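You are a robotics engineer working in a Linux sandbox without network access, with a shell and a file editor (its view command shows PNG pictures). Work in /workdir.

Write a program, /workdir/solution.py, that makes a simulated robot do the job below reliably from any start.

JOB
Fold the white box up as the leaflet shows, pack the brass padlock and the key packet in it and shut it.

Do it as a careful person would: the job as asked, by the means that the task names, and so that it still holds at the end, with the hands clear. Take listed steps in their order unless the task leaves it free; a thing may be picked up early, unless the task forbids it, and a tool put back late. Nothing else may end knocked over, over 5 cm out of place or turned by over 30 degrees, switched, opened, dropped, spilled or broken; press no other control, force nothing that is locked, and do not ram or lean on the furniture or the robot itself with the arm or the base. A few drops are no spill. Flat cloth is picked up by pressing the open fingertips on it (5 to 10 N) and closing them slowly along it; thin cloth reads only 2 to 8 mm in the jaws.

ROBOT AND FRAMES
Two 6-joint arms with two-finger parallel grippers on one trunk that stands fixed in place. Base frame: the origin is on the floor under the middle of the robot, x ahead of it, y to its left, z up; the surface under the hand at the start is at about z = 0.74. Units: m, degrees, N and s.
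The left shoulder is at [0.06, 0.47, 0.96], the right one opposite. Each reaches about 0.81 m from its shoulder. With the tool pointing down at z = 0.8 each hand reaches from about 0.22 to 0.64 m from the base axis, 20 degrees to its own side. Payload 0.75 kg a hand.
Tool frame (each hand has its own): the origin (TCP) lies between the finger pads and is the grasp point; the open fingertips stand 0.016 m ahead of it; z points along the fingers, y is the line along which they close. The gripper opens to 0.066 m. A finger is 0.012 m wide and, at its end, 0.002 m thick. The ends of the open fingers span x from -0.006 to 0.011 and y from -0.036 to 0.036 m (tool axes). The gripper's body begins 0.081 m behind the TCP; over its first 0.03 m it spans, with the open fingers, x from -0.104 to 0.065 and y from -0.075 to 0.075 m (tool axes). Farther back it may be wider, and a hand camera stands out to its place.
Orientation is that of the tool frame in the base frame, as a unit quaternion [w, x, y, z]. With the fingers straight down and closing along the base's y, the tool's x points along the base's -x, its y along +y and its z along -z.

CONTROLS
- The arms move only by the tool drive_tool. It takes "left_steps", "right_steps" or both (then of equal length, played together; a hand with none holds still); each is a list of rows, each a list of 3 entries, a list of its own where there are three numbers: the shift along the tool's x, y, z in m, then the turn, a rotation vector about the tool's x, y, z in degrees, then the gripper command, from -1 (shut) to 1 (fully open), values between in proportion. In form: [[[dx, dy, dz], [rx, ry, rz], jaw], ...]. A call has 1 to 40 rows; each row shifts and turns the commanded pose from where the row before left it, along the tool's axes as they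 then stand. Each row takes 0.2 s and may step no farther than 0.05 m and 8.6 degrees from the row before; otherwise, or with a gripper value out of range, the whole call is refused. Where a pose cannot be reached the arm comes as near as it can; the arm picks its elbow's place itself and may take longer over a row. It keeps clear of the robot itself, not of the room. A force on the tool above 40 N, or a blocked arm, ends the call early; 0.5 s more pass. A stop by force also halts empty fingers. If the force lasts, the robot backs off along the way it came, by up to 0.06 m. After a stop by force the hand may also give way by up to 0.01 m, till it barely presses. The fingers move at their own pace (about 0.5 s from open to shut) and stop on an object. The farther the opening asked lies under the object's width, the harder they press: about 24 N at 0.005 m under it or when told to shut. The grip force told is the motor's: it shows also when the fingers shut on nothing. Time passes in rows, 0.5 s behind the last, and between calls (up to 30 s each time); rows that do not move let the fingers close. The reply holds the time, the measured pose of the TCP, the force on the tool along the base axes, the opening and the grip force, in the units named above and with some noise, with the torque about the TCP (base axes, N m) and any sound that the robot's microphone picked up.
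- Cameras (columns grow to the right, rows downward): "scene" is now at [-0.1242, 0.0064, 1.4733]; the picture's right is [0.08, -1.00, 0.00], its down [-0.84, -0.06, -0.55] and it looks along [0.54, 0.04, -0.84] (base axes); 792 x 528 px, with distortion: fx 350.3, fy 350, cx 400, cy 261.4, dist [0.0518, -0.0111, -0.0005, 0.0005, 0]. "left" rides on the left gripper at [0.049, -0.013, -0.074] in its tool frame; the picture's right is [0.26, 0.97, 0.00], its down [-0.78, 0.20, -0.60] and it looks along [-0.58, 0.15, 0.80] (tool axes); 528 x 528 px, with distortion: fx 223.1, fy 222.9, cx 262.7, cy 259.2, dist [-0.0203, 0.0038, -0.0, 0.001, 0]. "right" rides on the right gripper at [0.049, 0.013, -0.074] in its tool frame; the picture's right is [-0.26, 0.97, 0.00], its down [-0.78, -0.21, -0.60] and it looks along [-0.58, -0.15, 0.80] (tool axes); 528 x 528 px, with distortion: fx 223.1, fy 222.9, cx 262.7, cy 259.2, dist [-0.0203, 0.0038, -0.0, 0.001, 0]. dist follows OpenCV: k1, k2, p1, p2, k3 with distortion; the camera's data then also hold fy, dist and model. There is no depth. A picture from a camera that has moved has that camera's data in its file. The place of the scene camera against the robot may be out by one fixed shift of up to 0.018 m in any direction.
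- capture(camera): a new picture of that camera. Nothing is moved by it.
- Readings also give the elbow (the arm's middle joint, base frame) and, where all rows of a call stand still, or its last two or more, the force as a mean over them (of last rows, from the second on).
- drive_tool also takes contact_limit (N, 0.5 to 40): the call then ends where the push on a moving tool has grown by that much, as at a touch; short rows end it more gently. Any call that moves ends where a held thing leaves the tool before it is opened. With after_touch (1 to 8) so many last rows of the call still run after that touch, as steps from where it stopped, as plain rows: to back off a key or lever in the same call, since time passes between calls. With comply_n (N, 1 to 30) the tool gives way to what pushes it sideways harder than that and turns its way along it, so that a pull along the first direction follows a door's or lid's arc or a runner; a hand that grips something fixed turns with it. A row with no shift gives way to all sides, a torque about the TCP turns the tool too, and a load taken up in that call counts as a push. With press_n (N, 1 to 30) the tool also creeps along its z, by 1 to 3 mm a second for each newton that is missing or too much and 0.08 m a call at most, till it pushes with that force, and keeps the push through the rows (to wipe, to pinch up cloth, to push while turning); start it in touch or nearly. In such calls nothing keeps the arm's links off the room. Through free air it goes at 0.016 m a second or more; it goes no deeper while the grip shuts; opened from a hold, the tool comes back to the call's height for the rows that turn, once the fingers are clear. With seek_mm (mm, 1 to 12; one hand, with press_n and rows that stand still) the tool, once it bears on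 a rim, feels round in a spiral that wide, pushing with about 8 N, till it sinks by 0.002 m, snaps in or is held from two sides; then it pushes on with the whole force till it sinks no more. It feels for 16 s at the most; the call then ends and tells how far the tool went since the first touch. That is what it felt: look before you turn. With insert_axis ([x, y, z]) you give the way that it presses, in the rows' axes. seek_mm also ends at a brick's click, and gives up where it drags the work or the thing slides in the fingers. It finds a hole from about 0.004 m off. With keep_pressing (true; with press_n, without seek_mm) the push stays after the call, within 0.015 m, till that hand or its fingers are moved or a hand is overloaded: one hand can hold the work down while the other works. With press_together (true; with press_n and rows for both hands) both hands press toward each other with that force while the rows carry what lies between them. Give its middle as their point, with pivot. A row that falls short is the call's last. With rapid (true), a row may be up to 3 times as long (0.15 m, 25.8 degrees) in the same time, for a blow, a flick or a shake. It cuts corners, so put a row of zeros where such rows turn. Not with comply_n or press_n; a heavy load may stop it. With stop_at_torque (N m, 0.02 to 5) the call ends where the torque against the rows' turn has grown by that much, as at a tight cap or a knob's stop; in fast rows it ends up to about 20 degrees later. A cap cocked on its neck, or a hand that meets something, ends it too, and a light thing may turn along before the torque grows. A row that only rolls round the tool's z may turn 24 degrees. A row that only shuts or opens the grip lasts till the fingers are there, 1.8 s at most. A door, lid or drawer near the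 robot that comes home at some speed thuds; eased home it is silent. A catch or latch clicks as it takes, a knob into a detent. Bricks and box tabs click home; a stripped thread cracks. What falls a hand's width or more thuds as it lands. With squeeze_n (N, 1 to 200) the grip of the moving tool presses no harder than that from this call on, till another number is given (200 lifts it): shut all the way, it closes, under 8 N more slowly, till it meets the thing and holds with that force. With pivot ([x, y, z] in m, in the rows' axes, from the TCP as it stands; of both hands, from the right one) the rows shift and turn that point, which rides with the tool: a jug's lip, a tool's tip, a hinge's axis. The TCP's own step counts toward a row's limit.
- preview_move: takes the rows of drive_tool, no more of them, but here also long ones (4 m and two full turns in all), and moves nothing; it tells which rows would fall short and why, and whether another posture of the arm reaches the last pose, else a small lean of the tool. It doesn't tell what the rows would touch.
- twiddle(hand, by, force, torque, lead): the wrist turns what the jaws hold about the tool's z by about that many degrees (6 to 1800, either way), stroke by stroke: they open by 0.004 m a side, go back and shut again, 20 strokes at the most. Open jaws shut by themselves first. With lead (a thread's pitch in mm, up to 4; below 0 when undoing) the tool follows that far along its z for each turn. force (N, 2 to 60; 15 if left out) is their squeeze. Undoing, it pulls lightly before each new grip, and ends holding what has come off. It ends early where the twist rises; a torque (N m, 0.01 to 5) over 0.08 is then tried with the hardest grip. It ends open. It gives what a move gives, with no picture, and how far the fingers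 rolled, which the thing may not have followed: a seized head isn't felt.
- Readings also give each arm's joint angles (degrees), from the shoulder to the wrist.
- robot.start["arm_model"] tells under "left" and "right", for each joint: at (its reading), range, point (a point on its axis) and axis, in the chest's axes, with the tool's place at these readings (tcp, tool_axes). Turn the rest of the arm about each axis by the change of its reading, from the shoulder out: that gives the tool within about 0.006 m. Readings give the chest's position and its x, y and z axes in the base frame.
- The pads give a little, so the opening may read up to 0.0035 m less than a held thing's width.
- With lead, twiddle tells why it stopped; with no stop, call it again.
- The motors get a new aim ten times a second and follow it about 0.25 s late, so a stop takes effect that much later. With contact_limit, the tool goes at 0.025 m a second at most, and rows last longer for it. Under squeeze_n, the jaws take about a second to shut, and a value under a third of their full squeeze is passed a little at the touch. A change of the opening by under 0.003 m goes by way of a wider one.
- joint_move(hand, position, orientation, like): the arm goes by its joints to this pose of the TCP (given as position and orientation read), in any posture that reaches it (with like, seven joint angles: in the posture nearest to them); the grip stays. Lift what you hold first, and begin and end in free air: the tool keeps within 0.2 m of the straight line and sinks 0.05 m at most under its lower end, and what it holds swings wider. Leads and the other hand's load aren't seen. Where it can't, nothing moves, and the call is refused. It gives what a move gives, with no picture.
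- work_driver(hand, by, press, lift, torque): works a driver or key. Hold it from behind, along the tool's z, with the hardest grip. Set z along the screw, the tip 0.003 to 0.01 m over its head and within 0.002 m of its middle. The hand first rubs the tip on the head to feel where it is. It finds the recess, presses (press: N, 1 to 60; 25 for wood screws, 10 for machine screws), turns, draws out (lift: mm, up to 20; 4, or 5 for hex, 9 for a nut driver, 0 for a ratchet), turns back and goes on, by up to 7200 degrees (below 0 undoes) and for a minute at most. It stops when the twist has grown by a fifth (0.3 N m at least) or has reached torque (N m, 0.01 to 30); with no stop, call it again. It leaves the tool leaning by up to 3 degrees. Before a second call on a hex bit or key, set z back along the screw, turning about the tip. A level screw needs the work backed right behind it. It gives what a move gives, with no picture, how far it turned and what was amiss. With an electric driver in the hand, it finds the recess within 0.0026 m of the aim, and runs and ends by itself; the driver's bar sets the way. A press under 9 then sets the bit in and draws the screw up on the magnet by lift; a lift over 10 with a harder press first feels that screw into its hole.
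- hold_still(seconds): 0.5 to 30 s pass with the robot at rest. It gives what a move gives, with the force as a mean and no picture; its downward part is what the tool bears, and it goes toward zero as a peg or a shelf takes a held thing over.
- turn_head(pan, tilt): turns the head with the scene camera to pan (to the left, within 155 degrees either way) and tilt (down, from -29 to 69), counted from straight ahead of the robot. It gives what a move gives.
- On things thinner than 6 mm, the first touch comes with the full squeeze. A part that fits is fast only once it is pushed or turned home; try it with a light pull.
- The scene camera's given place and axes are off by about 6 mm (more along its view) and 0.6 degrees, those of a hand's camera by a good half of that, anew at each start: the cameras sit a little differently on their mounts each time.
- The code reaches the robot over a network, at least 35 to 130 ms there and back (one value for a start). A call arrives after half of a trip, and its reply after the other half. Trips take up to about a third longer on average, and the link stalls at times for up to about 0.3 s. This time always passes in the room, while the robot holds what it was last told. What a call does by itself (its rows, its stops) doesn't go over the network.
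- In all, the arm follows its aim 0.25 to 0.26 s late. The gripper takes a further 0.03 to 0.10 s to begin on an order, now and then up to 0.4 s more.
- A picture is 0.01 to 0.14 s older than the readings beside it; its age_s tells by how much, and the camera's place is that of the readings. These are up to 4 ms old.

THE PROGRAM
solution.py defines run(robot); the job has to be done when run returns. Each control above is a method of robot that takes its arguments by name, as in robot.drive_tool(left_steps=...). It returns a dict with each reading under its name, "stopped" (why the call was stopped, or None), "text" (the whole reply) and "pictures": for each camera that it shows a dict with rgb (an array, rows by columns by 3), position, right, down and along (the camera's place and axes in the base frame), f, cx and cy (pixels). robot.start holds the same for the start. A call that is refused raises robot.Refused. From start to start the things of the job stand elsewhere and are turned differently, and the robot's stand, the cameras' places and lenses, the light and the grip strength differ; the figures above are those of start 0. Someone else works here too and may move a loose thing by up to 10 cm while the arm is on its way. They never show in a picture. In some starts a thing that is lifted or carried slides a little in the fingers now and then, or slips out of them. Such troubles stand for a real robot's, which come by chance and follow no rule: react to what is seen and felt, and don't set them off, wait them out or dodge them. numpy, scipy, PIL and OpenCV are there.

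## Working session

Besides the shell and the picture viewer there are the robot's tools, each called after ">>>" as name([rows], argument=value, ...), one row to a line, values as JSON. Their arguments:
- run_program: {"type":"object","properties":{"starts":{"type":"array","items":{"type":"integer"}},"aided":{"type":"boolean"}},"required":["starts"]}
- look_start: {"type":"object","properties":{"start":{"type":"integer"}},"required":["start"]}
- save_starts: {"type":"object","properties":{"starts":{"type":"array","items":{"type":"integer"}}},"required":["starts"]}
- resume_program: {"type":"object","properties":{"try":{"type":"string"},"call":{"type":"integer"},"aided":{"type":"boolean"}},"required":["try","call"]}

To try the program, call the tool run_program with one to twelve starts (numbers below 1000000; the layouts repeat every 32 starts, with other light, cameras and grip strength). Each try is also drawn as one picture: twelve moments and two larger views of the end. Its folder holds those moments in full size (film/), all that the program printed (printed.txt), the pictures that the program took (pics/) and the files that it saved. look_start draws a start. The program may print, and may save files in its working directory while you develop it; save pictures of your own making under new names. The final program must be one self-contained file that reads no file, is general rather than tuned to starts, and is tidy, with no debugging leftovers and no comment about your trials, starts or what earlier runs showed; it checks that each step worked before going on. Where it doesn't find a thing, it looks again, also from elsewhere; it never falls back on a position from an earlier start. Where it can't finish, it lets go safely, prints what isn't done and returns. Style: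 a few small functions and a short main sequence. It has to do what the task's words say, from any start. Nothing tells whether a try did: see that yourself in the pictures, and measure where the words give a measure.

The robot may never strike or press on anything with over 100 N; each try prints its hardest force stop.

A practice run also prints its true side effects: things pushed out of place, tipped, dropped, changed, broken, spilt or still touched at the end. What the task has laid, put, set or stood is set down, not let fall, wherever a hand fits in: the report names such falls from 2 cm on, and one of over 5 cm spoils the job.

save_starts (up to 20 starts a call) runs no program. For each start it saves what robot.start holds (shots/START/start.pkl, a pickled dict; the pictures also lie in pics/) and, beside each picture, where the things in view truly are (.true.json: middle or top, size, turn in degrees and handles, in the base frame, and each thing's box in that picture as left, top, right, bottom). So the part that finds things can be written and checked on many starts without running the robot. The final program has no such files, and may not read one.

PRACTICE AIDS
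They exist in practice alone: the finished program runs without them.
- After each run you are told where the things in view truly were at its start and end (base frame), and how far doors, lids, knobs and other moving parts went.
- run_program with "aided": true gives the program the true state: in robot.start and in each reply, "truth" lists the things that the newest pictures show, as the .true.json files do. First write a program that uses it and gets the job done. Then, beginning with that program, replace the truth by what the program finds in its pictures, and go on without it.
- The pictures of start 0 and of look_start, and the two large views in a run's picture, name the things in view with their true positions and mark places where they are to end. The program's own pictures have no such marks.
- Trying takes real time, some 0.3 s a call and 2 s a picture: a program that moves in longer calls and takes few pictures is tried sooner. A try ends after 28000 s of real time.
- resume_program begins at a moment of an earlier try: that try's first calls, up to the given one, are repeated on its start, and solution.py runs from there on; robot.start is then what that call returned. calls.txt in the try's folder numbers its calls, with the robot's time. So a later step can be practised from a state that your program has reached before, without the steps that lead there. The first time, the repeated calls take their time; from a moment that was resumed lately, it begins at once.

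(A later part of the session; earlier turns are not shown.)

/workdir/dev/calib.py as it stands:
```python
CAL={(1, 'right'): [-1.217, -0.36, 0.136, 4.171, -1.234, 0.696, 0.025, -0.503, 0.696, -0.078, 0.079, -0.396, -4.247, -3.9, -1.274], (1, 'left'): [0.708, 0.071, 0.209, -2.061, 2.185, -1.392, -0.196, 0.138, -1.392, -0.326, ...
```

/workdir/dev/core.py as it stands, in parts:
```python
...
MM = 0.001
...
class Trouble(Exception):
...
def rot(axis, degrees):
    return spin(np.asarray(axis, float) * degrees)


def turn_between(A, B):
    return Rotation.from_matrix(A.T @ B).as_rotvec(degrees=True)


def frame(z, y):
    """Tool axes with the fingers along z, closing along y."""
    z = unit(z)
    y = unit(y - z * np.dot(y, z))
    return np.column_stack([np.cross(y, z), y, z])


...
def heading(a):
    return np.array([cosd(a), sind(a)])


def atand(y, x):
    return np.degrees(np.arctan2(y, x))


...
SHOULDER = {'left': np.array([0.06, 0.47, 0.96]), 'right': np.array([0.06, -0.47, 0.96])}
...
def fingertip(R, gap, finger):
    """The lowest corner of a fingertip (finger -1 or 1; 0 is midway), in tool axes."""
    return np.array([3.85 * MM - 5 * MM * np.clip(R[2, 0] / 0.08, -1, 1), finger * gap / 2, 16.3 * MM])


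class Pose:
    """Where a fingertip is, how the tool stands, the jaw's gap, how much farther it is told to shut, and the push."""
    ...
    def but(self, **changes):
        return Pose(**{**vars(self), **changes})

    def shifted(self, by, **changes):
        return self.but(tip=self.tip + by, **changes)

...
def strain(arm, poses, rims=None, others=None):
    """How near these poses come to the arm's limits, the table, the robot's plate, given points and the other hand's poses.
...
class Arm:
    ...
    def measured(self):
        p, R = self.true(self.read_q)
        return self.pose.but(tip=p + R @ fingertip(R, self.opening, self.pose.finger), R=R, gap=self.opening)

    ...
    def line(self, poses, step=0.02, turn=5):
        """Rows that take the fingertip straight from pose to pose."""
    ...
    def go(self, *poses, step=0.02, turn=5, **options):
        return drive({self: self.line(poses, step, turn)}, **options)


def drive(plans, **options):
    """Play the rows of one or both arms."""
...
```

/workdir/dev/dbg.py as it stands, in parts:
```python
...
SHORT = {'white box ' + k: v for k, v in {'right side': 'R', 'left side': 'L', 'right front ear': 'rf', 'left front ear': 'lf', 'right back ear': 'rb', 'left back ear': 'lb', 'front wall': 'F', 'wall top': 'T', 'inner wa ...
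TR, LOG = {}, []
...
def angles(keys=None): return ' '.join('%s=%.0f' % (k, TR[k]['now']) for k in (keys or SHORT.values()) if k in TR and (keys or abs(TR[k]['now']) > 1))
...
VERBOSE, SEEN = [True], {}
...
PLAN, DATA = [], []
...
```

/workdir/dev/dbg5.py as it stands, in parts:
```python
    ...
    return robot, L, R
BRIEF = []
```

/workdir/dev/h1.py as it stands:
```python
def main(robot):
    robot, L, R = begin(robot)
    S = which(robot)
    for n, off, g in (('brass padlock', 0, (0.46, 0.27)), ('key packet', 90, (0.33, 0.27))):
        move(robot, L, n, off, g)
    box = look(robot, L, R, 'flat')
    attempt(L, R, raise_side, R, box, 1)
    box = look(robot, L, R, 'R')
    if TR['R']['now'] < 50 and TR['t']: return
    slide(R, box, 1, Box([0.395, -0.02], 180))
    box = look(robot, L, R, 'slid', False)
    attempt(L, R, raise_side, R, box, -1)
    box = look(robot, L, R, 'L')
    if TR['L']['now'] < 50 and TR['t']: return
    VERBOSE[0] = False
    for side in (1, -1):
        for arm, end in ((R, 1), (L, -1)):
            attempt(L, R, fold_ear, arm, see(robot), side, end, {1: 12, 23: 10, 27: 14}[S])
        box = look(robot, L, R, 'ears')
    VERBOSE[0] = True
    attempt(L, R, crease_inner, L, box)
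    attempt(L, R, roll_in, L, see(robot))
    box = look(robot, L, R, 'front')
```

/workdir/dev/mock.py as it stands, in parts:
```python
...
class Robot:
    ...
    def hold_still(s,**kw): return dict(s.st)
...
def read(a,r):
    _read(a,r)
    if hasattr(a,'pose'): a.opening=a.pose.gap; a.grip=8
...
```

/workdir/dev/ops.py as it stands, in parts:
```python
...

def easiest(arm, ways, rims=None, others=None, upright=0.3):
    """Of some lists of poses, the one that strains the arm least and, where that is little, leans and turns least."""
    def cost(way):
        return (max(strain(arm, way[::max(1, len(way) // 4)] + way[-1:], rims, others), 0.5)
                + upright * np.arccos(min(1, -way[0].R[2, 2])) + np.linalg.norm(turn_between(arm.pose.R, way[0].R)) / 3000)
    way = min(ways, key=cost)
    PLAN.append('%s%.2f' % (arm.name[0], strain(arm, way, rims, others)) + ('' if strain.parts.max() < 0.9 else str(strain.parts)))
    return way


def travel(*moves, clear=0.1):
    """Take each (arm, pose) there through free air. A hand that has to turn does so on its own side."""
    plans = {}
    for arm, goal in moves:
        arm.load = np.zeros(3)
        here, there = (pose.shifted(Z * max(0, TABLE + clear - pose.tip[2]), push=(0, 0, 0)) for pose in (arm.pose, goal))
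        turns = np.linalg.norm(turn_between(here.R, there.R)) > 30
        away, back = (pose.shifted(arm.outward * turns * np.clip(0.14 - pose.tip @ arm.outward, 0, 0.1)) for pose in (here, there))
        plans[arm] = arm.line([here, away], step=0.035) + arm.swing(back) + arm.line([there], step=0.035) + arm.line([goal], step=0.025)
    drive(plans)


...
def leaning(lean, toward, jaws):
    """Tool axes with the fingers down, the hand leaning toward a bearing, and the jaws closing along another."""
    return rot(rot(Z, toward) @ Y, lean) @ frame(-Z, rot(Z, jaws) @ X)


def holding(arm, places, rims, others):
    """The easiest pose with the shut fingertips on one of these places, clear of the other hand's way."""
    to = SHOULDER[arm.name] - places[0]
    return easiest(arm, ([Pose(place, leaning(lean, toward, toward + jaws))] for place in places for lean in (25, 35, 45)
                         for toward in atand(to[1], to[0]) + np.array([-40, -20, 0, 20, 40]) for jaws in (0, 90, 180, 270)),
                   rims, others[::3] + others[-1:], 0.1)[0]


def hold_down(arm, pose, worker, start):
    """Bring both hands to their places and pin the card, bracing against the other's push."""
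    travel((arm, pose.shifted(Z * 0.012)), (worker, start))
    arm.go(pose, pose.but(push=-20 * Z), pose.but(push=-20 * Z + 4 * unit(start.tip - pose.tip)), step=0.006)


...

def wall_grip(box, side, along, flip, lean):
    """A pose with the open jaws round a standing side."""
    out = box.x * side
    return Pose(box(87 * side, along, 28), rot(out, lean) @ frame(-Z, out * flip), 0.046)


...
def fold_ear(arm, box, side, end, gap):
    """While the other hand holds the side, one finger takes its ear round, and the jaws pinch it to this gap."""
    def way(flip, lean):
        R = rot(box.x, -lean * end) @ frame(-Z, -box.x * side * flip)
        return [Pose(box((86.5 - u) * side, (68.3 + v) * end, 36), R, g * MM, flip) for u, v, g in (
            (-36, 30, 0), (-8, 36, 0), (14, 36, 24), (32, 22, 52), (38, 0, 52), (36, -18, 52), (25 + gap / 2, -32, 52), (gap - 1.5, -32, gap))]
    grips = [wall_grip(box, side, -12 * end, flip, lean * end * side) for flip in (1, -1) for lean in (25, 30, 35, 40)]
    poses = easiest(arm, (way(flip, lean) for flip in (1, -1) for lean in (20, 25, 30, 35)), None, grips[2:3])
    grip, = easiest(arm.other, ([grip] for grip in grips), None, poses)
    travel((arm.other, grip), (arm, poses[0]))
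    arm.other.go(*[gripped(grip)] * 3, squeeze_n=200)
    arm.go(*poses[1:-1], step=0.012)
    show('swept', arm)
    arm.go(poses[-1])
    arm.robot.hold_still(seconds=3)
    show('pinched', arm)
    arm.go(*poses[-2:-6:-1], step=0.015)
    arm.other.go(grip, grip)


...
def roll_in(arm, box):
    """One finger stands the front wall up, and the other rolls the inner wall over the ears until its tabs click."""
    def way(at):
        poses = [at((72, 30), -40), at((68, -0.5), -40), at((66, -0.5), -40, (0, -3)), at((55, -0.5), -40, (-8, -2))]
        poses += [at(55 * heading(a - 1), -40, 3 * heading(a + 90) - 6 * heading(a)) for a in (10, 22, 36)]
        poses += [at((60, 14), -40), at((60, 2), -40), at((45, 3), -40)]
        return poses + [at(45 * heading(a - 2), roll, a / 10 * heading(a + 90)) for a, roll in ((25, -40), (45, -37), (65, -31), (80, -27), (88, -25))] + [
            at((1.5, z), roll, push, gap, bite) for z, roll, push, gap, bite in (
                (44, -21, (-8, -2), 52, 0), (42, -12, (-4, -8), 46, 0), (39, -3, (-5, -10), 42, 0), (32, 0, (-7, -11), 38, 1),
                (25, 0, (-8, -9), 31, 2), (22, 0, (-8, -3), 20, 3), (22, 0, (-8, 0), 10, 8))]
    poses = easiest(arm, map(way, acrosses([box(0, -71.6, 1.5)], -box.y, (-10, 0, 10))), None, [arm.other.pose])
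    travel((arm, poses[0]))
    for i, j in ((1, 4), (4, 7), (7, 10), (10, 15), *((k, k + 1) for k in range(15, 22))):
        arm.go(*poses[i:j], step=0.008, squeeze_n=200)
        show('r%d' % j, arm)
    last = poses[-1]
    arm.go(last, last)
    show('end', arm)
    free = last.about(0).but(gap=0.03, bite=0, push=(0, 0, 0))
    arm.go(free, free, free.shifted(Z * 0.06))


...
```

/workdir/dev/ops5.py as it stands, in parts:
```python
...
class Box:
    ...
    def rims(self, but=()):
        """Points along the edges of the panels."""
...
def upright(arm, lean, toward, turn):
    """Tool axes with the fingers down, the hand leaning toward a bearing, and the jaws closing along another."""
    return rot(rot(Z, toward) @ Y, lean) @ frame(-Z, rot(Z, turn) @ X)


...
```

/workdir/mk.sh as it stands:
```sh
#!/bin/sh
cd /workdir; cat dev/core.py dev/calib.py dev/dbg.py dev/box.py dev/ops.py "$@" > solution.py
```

>>> run_program(starts=[1,23,27], aided=true)

```text
start 1: the program ran to its end; ended at 67 s after 43 calls; force stops 0; side effects: none; picture: runs/048_start1/film.png
truly, at the start (base frame, m): white box middle [0.422, -0.065, 0.741], turned 173.0 degrees; brass padlock middle [0.492, 0.198, 0.748], turned 16.0 degrees; white box inside top [0.422, -0.066, 0.743], turned 173.0 degrees; key packet middle [0.41, 0.216, 0.748], turned 3.0 degrees; white box right side middle [0.31, -0.051, 0.741], turned to -0.0 degrees (shut 90.0, open 0.0); white box inner wall middle [0.441, 0.092, 0.741], turned to -0.0 degrees (shut 90.0, open 0.0); white box right back ear middle [0.298, -0.148, 0.741], turned to 0.0 degrees (shut 90.0, open 0.0); white box right front ear middle [0.322, 0.046, 0.741], turned to -0.0 degrees (shut 90.0, open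 0.0); white box back wall middle [0.41, -0.162, 0.741], turned to -0.0 degrees (shut 90.0, open 0.0); white box wall top middle [0.438, 0.063, 0.741], turned to -0.0 degrees (shut 90.0, open 0.0); white box front wall middle [0.434, 0.033, 0.741], turned to -0.0 degrees (shut 90.0, open 0.0); white box right lid wing middle [0.298, -0.245, 0.741], turned to 0.0 degrees (shut 90.0, open 0.0); white box left side middle [0.535, -0.078, 0.741], turned to -0.0 degrees (shut 90.0, open 0.0); white box lid middle [0.399, -0.254, 0.741], turned to 0.0 degrees (shut 90.0, open 0.0); white box left back ear middle [0.523, -0.175, 0.741], turned to 0.0 degrees (shut 90.0, open 0.0); white box left front ear middle [0.546, 0.019, 0.741], turned to -0.0 degrees (shut 90.0, open 0.0)
truly, at the end (base frame, m): white box middle [0.402, -0.053, 0.742], turned 175.0 degrees; brass padlock middle [0.492, 0.198, 0.748], turned 16.0 degrees; white box inside top [0.402, -0.055, 0.743], turned 175.0 degrees; key packet middle [0.41, 0.216, 0.748], turned 3.0 degrees; white box lid middle [0.385, -0.244, 0.742], turned to -0.0 degrees (shut 90.0, open 0.0); white box inner wall middle [0.416, 0.104, 0.742], turned to -0.0 degrees (shut 90.0, open 0.0); white box wall top middle [0.414, 0.074, 0.742], turned to -0.0 degrees (shut 90.0, open 0.0); white box right front ear middle [0.301, 0.054, 0.753], turned to 0.0 degrees (shut 90.0, open 0.0); white box front wall middle [0.411, 0.045, 0.742], turned to 0.0 degrees (shut 90.0, open 0.0); white box back wall middle [0.393, -0.151, 0.742], turned to 0.0 degrees (shut 90.0, open 0.0); white box right lid wing middle [0.283, -0.238, 0.742], turned to 0.0 degrees (shut 90.0, open 0.0); white box lid flap middle [0.377, -0.332, 0.742], turned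 to 0.0 degrees (shut 90.0, open 0.0); white box right back ear middle [0.283, -0.14, 0.753], turned to 0.0 degrees (shut 90.0, open 0.0); white box left lid wing middle [0.486, -0.256, 0.742], turned to 0.0 degrees (shut 90.0, open 0.0); white box left back ear middle [0.506, -0.16, 0.745], turned to 0.0 degrees (shut 90.0, open 0.0); white box left front ear middle [0.523, 0.034, 0.745], turned to 0.0 degrees (shut 90.0, open 0.0)
truly, parts that move: white box right side turns from 90 (shut) to 0 (open) degrees: -0 at the start, -0 to 54 on the way, 26.5 at the end; white box inner wall turns from 90 (shut) to 0 (open) degrees: -0 at the start, -0 to -0 on the way, -0 at the end; white box right back ear turns from 90 (shut) to 0 (open) degrees: 0 at the start, 0 to 0 on the way, 0 at the end; white box right front ear turns from 90 (shut) to 0 (open) degrees: -0 at the start, -0 to -0 on the way, 0 at the end; white box back wall turns from 90 (shut) to 0 (open) degrees: -0 at the start, -0 to 0.1 on the way, 0 at the end; white box wall top turns from 90 (shut) to 0 (open) degrees: -0 at the start, -0 to -0 on the way, -0 at the end; white box front wall turns from 90 (shut) to 0 (open) degrees: -0 at the start, -0 to 0.1 on the way, 0 at the end; white box right lid wing turns from 90 (shut) to 0 (open) degrees: 0 at the start, 0 to 0 on the way, 0 at the end
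R P 10 roll -6 tilt 6 0.0(-2,-0.4) 3:1.7(-2,-0.7) 6:4.2(-2,-0.4) 9:7.1(-2,-0.5) w:8.3(-2,-0.5) 12:9.6(-2,-0.6) 15:12.3(-2,-0.7) 18:14.6(-2,-0.5) 22:17.6(-2,-0.7) 26:21.5(-2,-0.5) 32:3.8(-36,23.6) t22 box 424 -65 741 173.0 t0
 -> R=4
R P 14 roll -6 tilt 12 3.8(-2,-3.6) 28:32.0(-1,-3.8) 40:54.0(-1,-7.0) t37 box 415 -61 741 176.0 t0
 -> R=27
L P 12 roll -6 tilt 40 0.1(-0,0.7) 3:3.1(-1,0.7) 6:6.9(-1,0.8) 9:9.9(-1,0.6) w:10.0(-2,0.6) 12:11.1(-2,0.8) 15:13.6(-2,0.8) 18:15.3(-3,0.6) 22:16.4(-3,0.7) 26:20.6(-4,0.6) 32:28.0(-3,0.6) t61 box 403 -59 741 175.0 t0
 -> L=8

start 23: the program ran to its end; ended at 52 s after 35 calls; force stops 0; side effects: none; picture: runs/048_start23/film.png
truly, at the start (base frame, m): white box middle [0.424, -0.049, 0.741], turned -173.0 degrees; brass padlock middle [0.382, 0.335, 0.748], turned -17.0 degrees; white box inside top [0.424, -0.051, 0.743], turned -173.0 degrees; key packet middle [0.422, 0.204, 0.748], turned -35.0 degrees; white box right side middle [0.312, -0.062, 0.741], turned to -0.0 degrees (shut 90.0, open 0.0); white box right front ear middle [0.3, 0.034, 0.741], turned to -0.0 degrees (shut 90.0, open 0.0); white box right back ear middle [0.323, -0.159, 0.741], turned to 0.0 degrees (shut 90.0, open 0.0); white box front wall middle [0.413, 0.048, 0.741], turned to -0.0 degrees (shut 90.0, open 0.0); white box back wall middle [0.436, -0.147, 0.741], turned to -0.0 degrees (shut 90.0, open 0.0); white box wall top middle [0.409, 0.078, 0.741], turned to -0.0 degrees (shut 90.0, open 0.0); white box inner wall middle [0.406, 0.107, 0.741], turned to -0.0 degrees (shut 90.0, open 0.0); white box left side middle [0.536, -0.036, 0.741], turned to -0.0 degrees (shut 90.0, open 0.0); white box right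 lid wing middle [0.345, -0.254, 0.741], turned to 0.0 degrees (shut 90.0, open 0.0); white box left front ear middle [0.525, 0.061, 0.741], turned to -0.0 degrees (shut 90.0, open 0.0); white box lid middle [0.446, -0.239, 0.741], turned to -0.0 degrees (shut 90.0, open 0.0); white box left back ear middle [0.548, -0.133, 0.741], turned to 0.0 degrees (shut 90.0, open 0.0)
truly, at the end (base frame, m): white box middle [0.423, -0.039, 0.741], turned -168.0 degrees; brass padlock middle [0.382, 0.335, 0.748], turned -17.0 degrees; white box inside top [0.424, -0.041, 0.743], turned -168.0 degrees; key packet middle [0.422, 0.204, 0.748], turned -35.0 degrees; white box inner wall middle [0.391, 0.115, 0.742], turned to -0.0 degrees (shut 90.0, open 0.0); white box wall top middle [0.397, 0.086, 0.742], turned to -0.0 degrees (shut 90.0, open 0.0); white box right lid wing middle [0.363, -0.25, 0.742], turned to 0.1 degrees (shut 90.0, open 0.0); white box front wall middle [0.403, 0.057, 0.742], turned to 0.3 degrees (shut 90.0, open 0.0); white box lid middle [0.462, -0.227, 0.742], turned to -0.0 degrees (shut 90.0, open 0.0); white box right back ear middle [0.333, -0.158, 0.744], turned to 0.1 degrees (shut 90.0, open 0.0); white box back wall middle [0.443, -0.136, 0.742], turned to 0.0 degrees (shut 90.0, open 0.0); white box left front ear middle [0.514, 0.079, 0.742], turned to 0.2 degrees (shut 90.0, open 0.0); white box lid flap middle [0.48, -0.313, 0.742], turned to 0.0 degrees (shut 90.0, open 0.0); white box right front ear middle [0.293, 0.033, 0.744], turned to 0.1 degrees (shut 90.0, open 0.0); white box left lid wing middle [0.563, -0.209, 0.742], turned to 0.1 degrees (shut 90.0, open 0.0); white box right side middle [0.313, -0.062, 0.744], turned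 to 6.1 degrees (shut 90.0, open 0.0)
truly, parts that move: white box right side turns from 90 (shut) to 0 (open) degrees: -0 at the start, -0 to 24 on the way, 6.1 at the end; white box right front ear turns from 90 (shut) to 0 (open) degrees: -0 at the start, -0 to 0.1 on the way, 0.1 at the end; white box right back ear turns from 90 (shut) to 0 (open) degrees: 0 at the start, 0 to 0.2 on the way, 0.1 at the end; white box front wall turns from 90 (shut) to 0 (open) degrees: -0 at the start, -0 to 0.5 on the way, 0.3 at the end; white box back wall turns from 90 (shut) to 0 (open) degrees: -0 at the start, -0 to -0 on the way, 0 at the end; white box wall top turns from 90 (shut) to 0 (open) degrees: -0 at the start, -0 to -0 on the way, -0 at the end; white box inner wall turns from 90 (shut) to 0 (open) degrees: -0 at the start, -0 to -0 on the way, -0 at the end; white box left side turns from 90 (shut) to 0 (open) degrees: -0 at the start, -0 to 0.2 on the way, 0.2 at the end
R P 18 roll -6 tilt 6 -0.0(-7,-1.0) 3:0.4(-11,-1.3) 6:2.9(-11,-1.1) 9:4.9(-11,-1.2) w:6.2(-11,-1.2) 12:8.4(-11,-1.2) 15:10.3(-11,-1.0) 18:14.3(-11,-1.1) 22:15.9(-11,-1.2) 26:18.5(-11,-1.3) 32:24.0(-11,-1.1) t23 box 434 -47 741 -169.0 t0
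 -> R=6
L P 12 roll 5 tilt 40 0.2(-4,9.5) 3:0.2(-9,8.8) 6:0.2(-15,8.2) 9:0.2(-20,7.9) w:0.2(-24,7.7) 12:0.2(-27,7.4) 15:0.2(-29,6.7) 18:0.2(-30,6.6) 22:0.2(-34,6.4) 26:0.2(-36,7.2) 32:0.2(-38,9.9) t48 box 424 -46 741 -168.0 t0
 -> L=0

start 27: the program ran to its end; ended at 31 s after 22 calls; force stops 0; side effects: none; picture: runs/048_start27/film.png
truly, at the start (base frame, m): white box middle [0.407, -0.038, 0.741], turned -168.0 degrees; brass padlock middle [0.44, 0.208, 0.748], turned -31.0 degrees; white box inside top [0.407, -0.039, 0.743], turned -168.0 degrees; key packet middle [0.602, 0.157, 0.748], turned -13.0 degrees; white box inner wall middle [0.374, 0.117, 0.741], turned to -0.0 degrees (shut 90.0, open 0.0); white box wall top middle [0.38, 0.088, 0.741], turned to -0.0 degrees (shut 90.0, open 0.0); white box front wall middle [0.386, 0.059, 0.741], turned to -0.0 degrees (shut 90.0, open 0.0); white box left front ear middle [0.497, 0.081, 0.741], turned to -0.0 degrees (shut 90.0, open 0.0); white box right front ear middle [0.276, 0.034, 0.741], turned to -0.0 degrees (shut 90.0, open 0.0); white box right side middle [0.296, -0.061, 0.741], turned to -0.0 degrees (shut 90.0, open 0.0); white box right back ear middle [0.316, -0.157, 0.741], turned to 0.0 degrees (shut 90.0, open 0.0); white box back wall middle [0.427, -0.134, 0.741], turned to -0.0 degrees (shut 90.0, open 0.0); white box left side middle [0.517, -0.014, 0.741], turned to -0.0 degrees (shut 90.0, open 0.0); white box right lid wing middle [0.347, -0.249, 0.741], turned to 0.0 degrees (shut 90.0, open 0.0); lever key middle [0.366, 0.527, 0.781], turned -90.0 degrees; white box lid middle [0.447, -0.225, 0.741], turned to 0.0 degrees (shut 90.0, open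 0.0)
truly, at the end (base frame, m): white box middle [0.399, -0.034, 0.742], turned -166.0 degrees; brass padlock middle [0.44, 0.208, 0.748], turned -31.0 degrees; white box inside top [0.399, -0.036, 0.743], turned -166.0 degrees; key packet middle [0.602, 0.157, 0.748], turned -13.0 degrees; white box right lid wing middle [0.347, -0.247, 0.742], turned to 0.0 degrees (shut 90.0, open 0.0); white box lid middle [0.445, -0.22, 0.742], turned to -0.0 degrees (shut 90.0, open 0.0); white box right back ear middle [0.313, -0.156, 0.742], turned to 0.1 degrees (shut 90.0, open 0.0); white box back wall middle [0.422, -0.129, 0.742], turned to -0.0 degrees (shut 90.0, open 0.0); white box lid flap middle [0.466, -0.305, 0.741], turned to 0.0 degrees (shut 90.0, open 0.0); white box left lid wing middle [0.545, -0.198, 0.742], turned to 0.0 degrees (shut 90.0, open 0.0); white box right side middle [0.289, -0.062, 0.742], turned to 1.3 degrees (shut 90.0, open 0.0); white box left back ear middle [0.532, -0.101, 0.742], turned to 0.1 degrees (shut 90.0, open 0.0); white box inner wall middle [0.36, 0.119, 0.742], turned to 0.0 degrees (shut 90.0, open 0.0); white box wall top middle [0.368, 0.09, 0.742], turned to 0.0 degrees (shut 90.0, open 0.0); white box front wall middle [0.375, 0.061, 0.742], turned to 0.1 degrees (shut 90.0, open 0.0); white box left side middle [0.508, -0.007, 0.742], turned to 0.1 degrees (shut 90.0, open 0.0)
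truly, parts that move: white box inner wall turns from 90 (shut) to 0 (open) degrees: -0 at the start, -0 to -0 on the way, 0 at the end; white box wall top turns from 90 (shut) to 0 (open) degrees: -0 at the start, -0 to -0 on the way, 0 at the end; white box front wall turns from 90 (shut) to 0 (open) degrees: -0 at the start, -0 to 0.1 on the way, 0.1 at the end; white box left front ear turns from 90 (shut) to 0 (open) degrees: -0 at the start, -0 to -0 on the way, 0 at the end; white box right front ear turns from 90 (shut) to 0 (open) degrees: -0 at the start, -0 to -0 on the way, 0 at the end; white box right side turns from 90 (shut) to 0 (open) degrees: -0 at the start, -0 to 14.6 on the way, 1.3 at the end; white box right back ear turns from 90 (shut) to 0 (open) degrees: 0 at the start, 0 to 0.1 on the way, 0.1 at the end; white box back wall turns from 90 (shut) to 0 (open) degrees: -0 at the start, -0 to -0 on the way, -0 at the end
R P 12 roll -15 tilt 15 0.0(-2,0.3) 3:0.5(-2,0.2) 6:3.5(-2,0.2) 9:7.7(-2,0.1) w:8.6(-3,0.2) 12:10.2(-3,0.3) 15:11.5(-3,0.3) 18:14.6(-3,0.2) 22:1.1(-27,24.3) 26:1.1(-30,26.3) 32:1.1(-31,30.0) t22 box 408 -38 741 -167.0 t0
 -> R=1
TROUBLE trial a pose is out of the right arm's reach t27 box 399 -34 742 -166.0 t0 R=1
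```

```bash
cd /workdir && python3 - <<'E'
s=open('dev/ops.py').read()
a=s.index('def easiest('); b=s.index('def travel(')
s=s[:a]+'''def easiest(arm, options, way=lambda option: option, rims=None, others=None, upright=0.3):
    """The option whose way (a list of poses) strains the arm least and, where that is little, leans and turns least."""
    def cost(option):
        poses = way(option)
        return (max(strain(arm, poses[::max(1, len(poses) // 4)] + poses[-1:], rims, others), 0.5)
                + upright * np.arccos(min(1, -poses[0].R[2, 2])) + np.linalg.norm(turn_between(arm.pose.R, poses[0].R)) / 3000)
    best = min(options, key=cost)
    PLAN.append('%s%.2f' % (arm.name[0], strain(arm, way(best), rims, others)) + ('' if strain.parts.max() < 0.9 else str(strain.parts)))
    return best


'''+s[b:]
a=s.index('def holding('); b=s.index('def wall_grip(')
s=s[:a]+'''def hold_down(arm, places, rims, way):
    """Pin the card with the shut fingertips on one of these places, while the other hand comes to the start of its way."""
    to = SHOULDER[arm.name] - places[0]
    pose = easiest(arm, (Pose(place, leaning(lean, toward, toward + jaws)) for place in places for lean in (25, 35, 45)
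                         for toward in atand(to[1], to[0]) + np.array([-40, -20, 0, 20, 40]) for jaws in (0, 90, 180, 270)),
                   lambda pose: [pose], rims, way[::3] + way[-1:], 0.1)
    travel((arm, pose.shifted(Z * 0.012)), (arm.other, way[0]))
    arm.go(pose, pose.but(push=-22 * Z), step=0.006)


def braced(arm, poses, step=0.01):
    """One hand goes through these poses while the other, which pins the card, leans against its push."""
    plans = {arm: [], arm.other: []}
    for pose in poses:
        plans[arm] += arm.line([pose], step)
        pin = arm.other.pose.but(push=[*pose.push[:2] * -0.5, -22])
        plans[arm.other] += arm.other.line([pin] * (len(plans[arm]) - len(plans[arm.other])))
    drive(plans)


class Across:
    """Poses with the jaws across a crease. Places are in mm and pushes in N, as (outward, upward) from the crease."""

    def __init__(self, place, out, flip, lean):
        self.place, self.out, self.flip, self.plane = place, out, flip, np.column_stack([out, Z])
        self.axis, self.R = np.cross(out, Z), rot(out, lean) @ frame(-Z, -out * flip)

    def __call__(self, tip, roll=-6, push=(0, 0), gap=66, bite=0):
        """The pose of the outer fingertip."""
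        return Pose(self.place + self.plane @ tip * MM, rot(self.axis, roll) @ self.R, gap * MM, -self.flip, bite * MM, self.plane @ push)

    def tip(self, arm):
        return (arm.measured().tip - self.place) @ self.plane / MM

    def nudge(self, length, force):
        """Down on the table beside a flap, and against its edge."""
        return [self((length + 10, 14)), self((length + 10, -1.5)), self((length + 9, -1.5), push=(0, -4)),
                self((length, -1.5), push=(-4, -4)), self((length, -1.5), push=(-force, -4))]

    def sweep(self, lengths, width, angles, force=10):
        """The finger's pad lifts a flap by its edge, slips under it and takes it over with its tip."""
        poses = []
        for a in angles:
            slipped = np.interp(a, (45, 84), (0, 12))
            edge = sum(length * heading(a * (i + 1) / len(lengths)) for i, length in enumerate(lengths)) + 1.5 * heading(a - 90)
            bending = width * np.interp(a / len(lengths), (0, 13, 180), (0, 0.73, 4.7)) / (sum(lengths) - slipped)
            poses.append(self(edge - slipped * heading(max(a, 84)), push=bending * heading(a + 90) - np.interp(a, (55, 90), (force, 5)) * heading(a)))
        return poses


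def acrosses(places, out, leans=range(-40, 41, 10)):
    return [Across(place, out, flip, lean) for place in places for flip in (1, -1) for lean in leans]


def crease(arm, box, places, out, lengths, width, top, pins, extra=0, seconds=4):
    """While the other hand pins the blank, fold a flap far over, so that it springs back to upright.

    The first stroke only leaves the flap's edge a little off the table, so that the next gets a sure hold."""
    def way(at):
        return at.nudge(length, 0) + at.sweep(lengths, width, np.linspace(20, top, 5))
    length, first = sum(lengths), 14 + 12 * len(lengths)
    at = easiest(arm, acrosses(places, out), way, box.rims(), [Pose(pins[0], leaning(40, 90 * arm.other.outward[1], 0))])
    hold_down(arm.other, pins, box.rims(), way(at))
    for stroke, force in enumerate((15, 12, 15, 17, 17)):
        braced(arm, at.nudge(length, force))
        BRIEF.append('%.0f' % (at.tip(arm)[0] - length))
        at.place = at.place + out * np.clip(at.tip(arm)[0] + 1 - length, -8, 5) * MM
        braced(arm, at.sweep(lengths, width, np.linspace(5, first, 4), force))
        BRIEF.append('(%.0f %s)' % (np.linalg.norm(at.tip(arm)) - length, moved()))
        if stroke and np.linalg.norm(at.tip(arm)) > length - 10:
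            break
        braced(arm, at.sweep(lengths, width, [first], 0))
    else:
        raise Trouble('a flap would not lift')
    poses = at.sweep(lengths, width, np.arange(top, first + 5, -11)[::-1])
    braced(arm, poses)
    BRIEF.append('top %s tip %s' % (moved(), at.tip(arm).round()))
    for push in np.arange(4, extra + 1, 4):
        if np.linalg.norm(arm.force) < 32:
            arm.go(poses[-1].but(push=poses[-1].push - Z * push))
    arm.robot.hold_still(seconds=seconds)
    BRIEF.append('held %s tip %s F%s' % (moved(), at.tip(arm).round(), arm.force.round()))
    back = [pose.but(push=(0, 0, 0)) for pose in poses[-2:-9:-2]]
    braced(arm, back + [back[-1].shifted(out * 0.015 + Z * 0.02)], 0.02)
    print(' '.join(BRIEF)); BRIEF.clear()


def raise_side(arm, box, side):
    toward = np.sign(box.y @ arm.outward)
    crease(arm, box, [box(86.5 * side, y * toward, 1.5) for y in (20, 40)], box.x * side, [53], 137, 148,
           [box(-15 * side, -y * toward, 3) for y in (45, 60)], 12, 10)


'''+s[s.index('def wall_grip('):]
s=s.replace("for lean in (20, 25, 30, 35)), None, grips[2:3])","for lean in (20, 25, 30, 35)), others=grips[2:3])").replace("grip, = easiest(arm.other, ([grip] for grip in grips), None, poses)","grip = easiest(arm.other, grips, lambda grip: [grip], others=poses)")
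s=s.replace("(-10, 0, 10))), None, [arm.other.pose])","(-10, 0, 10))), others=[arm.other.pose])").replace("arm.go(*poses[i:j], step=0.008, squeeze_n=200)","braced(arm, poses[i:j], 0.008)")
s=s.replace("    arm.go(free, free, free.shifted(Z * 0.06))","    braced(arm, [free, free, free.shifted(Z * 0.06)], 0.02)")
open('dev/ops.py','w').write(s)
d=open('dev/dbg.py').read()
d+='''BRIEF = []
def moved():
    key = [k for k in SHORT.values() if k in TR and abs(TR[k]['now'] - SEEN.get(k, 0)) > 1.5]; SEEN.update({k: TR[k]['now'] for k in key})
    return angles(key) if key else '-'
'''
open('dev/dbg.py','w').write(d)
E
./mk.sh dev/h1.py; for s in 1 ; do python3 dev/mock.py $s v | grep -v '^  ' | cut -c1-230; done
```

```text
flat t0 box 422 -65 741 173.0 t0  l0.39 l0.44
TROUBLE g a flap would not lift t0 box 422 -65 741 173.0 t0 
R t0 box 422 -65 741 173.0 t0  r0.66 l0.47
slid t0 box 395 -20 740 180 t0  r0.37
TROUBLE g a flap would not lift t0 box 395 -20 740 180 t0 
L t0 box 395 -20 740 180 t0  r0.72 l0.12
ears t0 box 395 -20 740 180 t0 rf=88 rb=88 r0.56 l0.51 l0.86 r0.51
ears t0 box 395 -20 740 180 t0 rf=88 lf=88 rb=88 lb=88 r0.86 l0.66 l0.57 r0.52
-42 (-12 -) -34 (-10 -) -42 (-11 -) -48 (-11 -) -48 (-11 -) -47 (-25 -) -37 (-19 -) -47 (-25 -) -55 (-27 -) -55 (-27 -) -37 (-5 rf=88 lf=88 rb=88 lb=88) -30 (-3 -) top - tip [-30.  16.] held - tip [-30.  16.] F[ 0. -1.  0.]
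front t0 box 395 -20 740 180 t0 rf=88 lf=88 rb=88 lb=88 l0.53 r0.35 l0.65
ok rows 1148
left [ -58.  -13.   65.  -93.   17. -133.] [-16.  54. 124.  12.  68. 144.]
right [ 16. -10.  60.  -7.  24.  -1.] [ 62.  59. 128.  81.  73. 155.]
```

>>> run_program(starts=[1,23,27], aided=true)

```text
start 1: the program ran to its end; ended at 244 s after 120 calls; force stops 0; side effects: none; picture: runs/049_start1/film.png
truly, at the start (base frame, m): white box middle [0.422, -0.065, 0.741], turned 173.0 degrees; brass padlock middle [0.492, 0.198, 0.748], turned 16.0 degrees; white box inside top [0.422, -0.066, 0.743], turned 173.0 degrees; key packet middle [0.41, 0.216, 0.748], turned 3.0 degrees; white box right side middle [0.31, -0.051, 0.741], turned to -0.0 degrees (shut 90.0, open 0.0); white box inner wall middle [0.441, 0.092, 0.741], turned to -0.0 degrees (shut 90.0, open 0.0); white box right back ear middle [0.298, -0.148, 0.741], turned to 0.0 degrees (shut 90.0, open 0.0); white box right front ear middle [0.322, 0.046, 0.741], turned to -0.0 degrees (shut 90.0, open 0.0); white box back wall middle [0.41, -0.162, 0.741], turned to -0.0 degrees (shut 90.0, open 0.0); white box wall top middle [0.438, 0.063, 0.741], turned to -0.0 degrees (shut 90.0, open 0.0); white box front wall middle [0.434, 0.033, 0.741], turned to -0.0 degrees (shut 90.0, open 0.0); white box right lid wing middle [0.298, -0.245, 0.741], turned to 0.0 degrees (shut 90.0, open 0.0); white box left side middle [0.535, -0.078, 0.741], turned to -0.0 degrees (shut 90.0, open 0.0); white box lid middle [0.399, -0.254, 0.741], turned to 0.0 degrees (shut 90.0, open 0.0); white box left back ear middle [0.523, -0.175, 0.741], turned to 0.0 degrees (shut 90.0, open 0.0); white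 box left front ear middle [0.546, 0.019, 0.741], turned to -0.0 degrees (shut 90.0, open 0.0)
truly, at the end (base frame, m): white box middle [0.394, -0.032, 0.741], turned 173.0 degrees; brass padlock middle [0.464, 0.269, 0.748], turned -11.0 degrees; white box inside top [0.394, -0.033, 0.743], turned 173.0 degrees; key packet middle [0.331, 0.268, 0.748], turned 91.0 degrees; white box wall top middle [0.406, 0.07, 0.785], turned to 82.8 degrees (shut 90.0, open 0.0); white box inner wall middle [0.403, 0.043, 0.796], turned to 28.3 degrees (shut 90.0, open 0.0); white box lid middle [0.372, -0.222, 0.742], turned to -0.0 degrees (shut 90.0, open 0.0); white box front wall middle [0.405, 0.056, 0.762], turned to 51.0 degrees (shut 90.0, open 0.0); white box back wall middle [0.383, -0.129, 0.742], turned to 0.0 degrees (shut 90.0, open 0.0); white box right back ear middle [0.33, -0.09, 0.768], turned to 95.6 degrees (shut 90.0, open 0.0); white box left back ear middle [0.443, -0.103, 0.767], turned to 96.4 degrees (shut 90.0, open 0.0); white box right lid wing middle [0.27, -0.213, 0.742], turned to 0.1 degrees (shut 90.0, open 0.0); white box left lid wing middle [0.473, -0.237, 0.742], turned to 0.0 degrees (shut 90.0, open 0.0); white box lid flap middle [0.361, -0.309, 0.742], turned to 0.0 degrees (shut 90.0, open 0.0); white box right side middle [0.309, -0.022, 0.768], turned to 90.9 degrees (shut 90.0, open 0.0); white box left side middle [0.48, -0.042, 0.768], turned to 91.2 degrees (shut 90.0, open 0.0)
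truly, parts that move: white box right side turns from 90 (shut) to 0 (open) degrees: -0 at the start, -0 to 159 on the way, 90.9 at the end; white box inner wall turns from 90 (shut) to 0 (open) degrees: -0 at the start, -0 to 59.2 on the way, 28.3 at the end; white box right back ear turns from 90 (shut) to 0 (open) degrees: 0 at the start, -72.1 to 167.2 on the way, 95.6 at the end; white box right front ear turns from 90 (shut) to 0 (open) degrees: -0 at the start, -72.1 to 165.6 on the way, 89.4 at the end; white box back wall turns from 90 (shut) to 0 (open) degrees: -0 at the start, -0.1 to 0.3 on the way, 0 at the end; white box wall top turns from 90 (shut) to 0 (open) degrees: -0 at the start, -0 to 147.9 on the way, 82.8 at the end; white box front wall turns from 90 (shut) to 0 (open) degrees: -0 at the start, -0.1 to 90.8 on the way, 51 at the end; white box right lid wing turns from 90 (shut) to 0 (open) degrees: 0 at the start, 0 to 0.1 on the way, 0.1 at the end
flat t28 box 422 -65 741 173.0 t0  l0.39 l0.44
-2 (-21 -) -10 (-25 R=3) -4 (-9 R=22) top R=141 rf=-11 rb=-11 tip [-33.  19.] held R=159 rf=-72 rb=-72 tip [-35.  16.] F[-5. -3. 24.]
R t69 box 433 -60 742 -178.0 t0 R=94 rf=-40 rb=-40 r0.66 l0.47
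slid t79 box 400 -27 742 -180.0 t0 R=89 rf=-40 rb=-40 r0.37
-1 (-6 R=89 L=18 rf=-40 rb=-40) -6 (-5 L=21) top L=139 lf=-7 lb=-7 tip [-27.  20.] held L=154 lf=-55 lb=-50 tip [-29.  18.] F[ 9.  3. 18.]
L t114 box 389 -23 742 175.0 t0 R=89 L=91 rf=-40 lf=-29 rb=-40 lb=-26 r0.72 l0.19
ears t151 box 396 -30 741 174.0 t0 R=89 L=91 rf=95 lf=-29 rb=96 lb=-26 r0.78 l0.50 l0.86 r0.66
ears t189 box 396 -29 741 173.0 t0 R=89 L=90 rf=95 lf=97 rb=96 lb=96 r0.86 l0.89 l0.90[ 0.9   0.58  0.08 -0.75 -4.91  0.31] r0.51
-1 (-1 L=90 rf=95 lf=97 rb=96 lb=96 T=16 I=16) -1 (-2 I=18) top rf=98 lf=98 T=146 I=20 tip [-28.  10.] held T=148 I=18 tip [-28.  10.] F[-9. 12.  7.]
  r4 t223 box 398 -28 741 174.0 t0 rf=95 lf=97 T=85 I=10 l e[-3 -3  1] r[0 0 0] F[-7 14  8] g65.7/0
  r7  F=34 l e[-3 -2 -2] r[0 0 0] F[ 2  4 -8] g65.7/0
  r10  F=13 l e[-1  0  0] r[0 0 0] F[-7  7  5] g65.7/0
  r15  rf=98 F=91 l e[-5 -3  3] r[0 0 0] F[-11  22   6] g65.7/0
  r16 t230 box 398 -28 741 173.0 t0 rf=101 lf=102 l e[-3 -2  2] r[0 0 0] F[-9 17  6] g53.8/3
  r17  rf=96 lf=96 T=92 I=11 l e[-7  0 -7] r[0 1 0] F[-7 14  4] g46.0/1
  r18  rf=93 lf=94 T=98 I=19 l e[-8 -1 -7] r[1 1 0] F[-7 16  5] g42.8/1
  r19  I=31 l e[-6 -1 -5] r[0 1 0] F[-1  8 11] g38.2/6
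  r20  I=46 l e[-4 -1 -4] r[0 0 0] F[2 1 9] g30.4/6
  r21  lf=92 I=58 l e[-3 -1 -2] r[0 0 0] F[11 -9 -2] g22.2/12
  r22  F=90 l e[-3 -1 -2] r[-1  0  0] F[ 14 -13  -7] g21.9/20
  end  rf=91 l e[-3 -1 -2] r[-1  0  0] F[ 12 -11  -9] g21.8/20
front t243 box 394 -32 741 173.0 t0 R=91 L=91 rf=89 lf=90 rb=96 lb=96 F=51 T=83 I=28 l0.44 r0.35 l0.66

start 23: the program ran to its end; ended at 68 s after 39 calls; force stops 0; side effects: none; picture: runs/049_start23/film.png
truly, at the start (base frame, m): white box middle [0.424, -0.049, 0.741], turned -173.0 degrees; brass padlock middle [0.382, 0.335, 0.748], turned -17.0 degrees; white box inside top [0.424, -0.051, 0.743], turned -173.0 degrees; key packet middle [0.422, 0.204, 0.748], turned -35.0 degrees; white box right side middle [0.312, -0.062, 0.741], turned to -0.0 degrees (shut 90.0, open 0.0); white box right front ear middle [0.3, 0.034, 0.741], turned to -0.0 degrees (shut 90.0, open 0.0); white box right back ear middle [0.323, -0.159, 0.741], turned to 0.0 degrees (shut 90.0, open 0.0); white box front wall middle [0.413, 0.048, 0.741], turned to -0.0 degrees (shut 90.0, open 0.0); white box back wall middle [0.436, -0.147, 0.741], turned to -0.0 degrees (shut 90.0, open 0.0); white box wall top middle [0.409, 0.078, 0.741], turned to -0.0 degrees (shut 90.0, open 0.0); white box inner wall middle [0.406, 0.107, 0.741], turned to -0.0 degrees (shut 90.0, open 0.0); white box left side middle [0.536, -0.036, 0.741], turned to -0.0 degrees (shut 90.0, open 0.0); white box right lid wing middle [0.345, -0.254, 0.741], turned to 0.0 degrees (shut 90.0, open 0.0); white box left front ear middle [0.525, 0.061, 0.741], turned to -0.0 degrees (shut 90.0, open 0.0); white box lid middle [0.446, -0.239, 0.741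], turned to -0.0 degrees (shut 90.0, open 0.0); white box left back ear middle [0.548, -0.133, 0.741], turned to 0.0 degrees (shut 90.0, open 0.0)
truly, at the end (base frame, m): white box middle [0.437, -0.037, 0.742], turned -158.0 degrees; brass padlock middle [0.458, 0.272, 0.748], turned 0.0 degrees; white box inside top [0.437, -0.038, 0.743], turned -158.0 degrees; key packet middle [0.351, 0.219, 0.748], turned -39.0 degrees; white box inner wall middle [0.379, 0.11, 0.742], turned to -0.0 degrees (shut 90.0, open 0.0); white box right lid wing middle [0.414, -0.255, 0.742], turned to 0.0 degrees (shut 90.0, open 0.0); white box right back ear middle [0.368, -0.169, 0.742], turned to 0.2 degrees (shut 90.0, open 0.0); white box wall top middle [0.389, 0.082, 0.742], turned to -0.0 degrees (shut 90.0, open 0.0); white box front wall middle [0.4, 0.055, 0.742], turned to 0.2 degrees (shut 90.0, open 0.0); white box lid middle [0.508, -0.214, 0.742], turned to -0.0 degrees (shut 90.0, open 0.0); white box left front ear middle [0.506, 0.096, 0.742], turned to 0.2 degrees (shut 90.0, open 0.0); white box back wall middle [0.473, -0.128, 0.742], turned to -0.0 degrees (shut 90.0, open 0.0); white box right side middle [0.332, -0.079, 0.742], turned to 0.1 degrees (shut 90.0, open 0.0); white box lid flap middle [0.54, -0.296, 0.742], turned to 0.0 degrees (shut 90.0, open 0.0); white box right front ear middle [0.296, 0.012, 0.742], turned to 0.4 degrees (shut 90.0, open 0.0); white box left side middle [0.542, 0.005, 0.742], turned to 0.2 degrees (shut 90.0, open 0.0)
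truly, parts that move: white box right side turns from 90 (shut) to 0 (open) degrees: -0 at the start, -0 to 1.2 on the way, 0.1 at the end; white box right front ear turns from 90 (shut) to 0 (open) degrees: -0 at the start, -0 to 0.4 on the way, 0.4 at the end; white box right back ear turns from 90 (shut) to 0 (open) degrees: 0 at the start, 0 to 0.2 on the way, 0.2 at the end; white box front wall turns from 90 (shut) to 0 (open) degrees: -0 at the start, -0 to 0.3 on the way, 0.2 at the end; white box back wall turns from 90 (shut) to 0 (open) degrees: -0 at the start, -0 to -0 on the way, -0 at the end; white box wall top turns from 90 (shut) to 0 (open) degrees: -0 at the start, -0 to -0 on the way, -0 at the end; white box inner wall turns from 90 (shut) to 0 (open) degrees: -0 at the start, -0 to -0 on the way, -0 at the end; white box left side turns from 90 (shut) to 0 (open) degrees: -0 at the start, -0 to 0.2 on the way, 0.2 at the end
flat t30 box 424 -49 741 -173.0 t0  l0.12 l0.27
TROUBLE raise_side a flap would not lift t61 box 446 -46 741 -159.0 t0 
R t68 box 437 -37 742 -158.0 t0  r0.64 l0.50

start 27: the program ran to its end; ended at 68 s after 39 calls; force stops 0; side effects: none; picture: runs/049_start27/film.png
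truly, at the start (base frame, m): white box middle [0.407, -0.038, 0.741], turned -168.0 degrees; brass padlock middle [0.44, 0.208, 0.748], turned -31.0 degrees; white box inside top [0.407, -0.039, 0.743], turned -168.0 degrees; key packet middle [0.602, 0.157, 0.748], turned -13.0 degrees; white box inner wall middle [0.374, 0.117, 0.741], turned to -0.0 degrees (shut 90.0, open 0.0); white box wall top middle [0.38, 0.088, 0.741], turned to -0.0 degrees (shut 90.0, open 0.0); white box front wall middle [0.386, 0.059, 0.741], turned to -0.0 degrees (shut 90.0, open 0.0); white box left front ear middle [0.497, 0.081, 0.741], turned to -0.0 degrees (shut 90.0, open 0.0); white box right front ear middle [0.276, 0.034, 0.741], turned to -0.0 degrees (shut 90.0, open 0.0); white box right side middle [0.296, -0.061, 0.741], turned to -0.0 degrees (shut 90.0, open 0.0); white box right back ear middle [0.316, -0.157, 0.741], turned to 0.0 degrees (shut 90.0, open 0.0); white box back wall middle [0.427, -0.134, 0.741], turned to -0.0 degrees (shut 90.0, open 0.0); white box left side middle [0.517, -0.014, 0.741], turned to -0.0 degrees (shut 90.0, open 0.0); white box right lid wing middle [0.347, -0.249, 0.741], turned to 0.0 degrees (shut 90.0, open 0.0); lever key middle [0.366, 0.527, 0.781], turned -90.0 degrees; white box lid middle [0.447, -0.225, 0.741], turned to 0.0 degrees (shut 90.0, open 0.0)
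truly, at the end (base frame, m): white box middle [0.416, -0.022, 0.741], turned -152.0 degrees; brass padlock middle [0.459, 0.273, 0.748], turned 0.0 degrees; white box inside top [0.417, -0.023, 0.743], turned -152.0 degrees; key packet middle [0.329, 0.27, 0.748], turned 90.0 degrees; white box right back ear middle [0.361, -0.16, 0.742], turned to 0.2 degrees (shut 90.0, open 0.0); white box right lid wing middle [0.416, -0.241, 0.742], turned to 0.0 degrees (shut 90.0, open 0.0); white box inner wall middle [0.343, 0.118, 0.742], turned to -0.0 degrees (shut 90.0, open 0.0); white box wall top middle [0.357, 0.092, 0.742], turned to -0.0 degrees (shut 90.0, open 0.0); white box front wall middle [0.371, 0.066, 0.742], turned to 0.2 degrees (shut 90.0, open 0.0); white box left front ear middle [0.471, 0.117, 0.742], turned to 0.1 degrees (shut 90.0, open 0.0); white box back wall middle [0.462, -0.109, 0.741], turned to 0.0 degrees (shut 90.0, open 0.0); white box lid middle [0.505, -0.191, 0.742], turned to 0.0 degrees (shut 90.0, open 0.0); white box right side middle [0.316, -0.074, 0.742], turned to 0.2 degrees (shut 90.0, open 0.0); white box lid flap middle [0.546, -0.27, 0.742], turned to 0.0 degrees (shut 90.0, open 0.0); white box left side middle [0.517, 0.031, 0.742], turned to 0.1 degrees (shut 90.0, open 0.0); white box right front ear middle [0.271, 0.013, 0.742], turned to 0.3 degrees (shut 90.0, open 0.0)
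truly, parts that move: white box inner wall turns from 90 (shut) to 0 (open) degrees: -0 at the start, -0 to -0 on the way, -0 at the end; white box wall top turns from 90 (shut) to 0 (open) degrees: -0 at the start, -0 to -0 on the way, -0 at the end; white box front wall turns from 90 (shut) to 0 (open) degrees: -0 at the start, -0 to 0.3 on the way, 0.2 at the end; white box left front ear turns from 90 (shut) to 0 (open) degrees: -0 at the start, -0 to 0.1 on the way, 0.1 at the end; white box right front ear turns from 90 (shut) to 0 (open) degrees: -0 at the start, -0 to 0.4 on the way, 0.3 at the end; white box right side turns from 90 (shut) to 0 (open) degrees: -0 at the start, -0 to 0.5 on the way, 0.2 at the end; white box right back ear turns from 90 (shut) to 0 (open) degrees: 0 at the start, 0 to 0.2 on the way, 0.2 at the end; white box back wall turns from 90 (shut) to 0 (open) degrees: -0 at the start, -0 to 0.1 on the way, 0 at the end
flat t32 box 407 -38 741 -168.0 t0  l0.12 l0.59
TROUBLE raise_side a flap would not lift t62 box 425 -30 741 -153.0 t0 
R t68 box 416 -22 741 -152.0 t0  r0.63 l0.35
```

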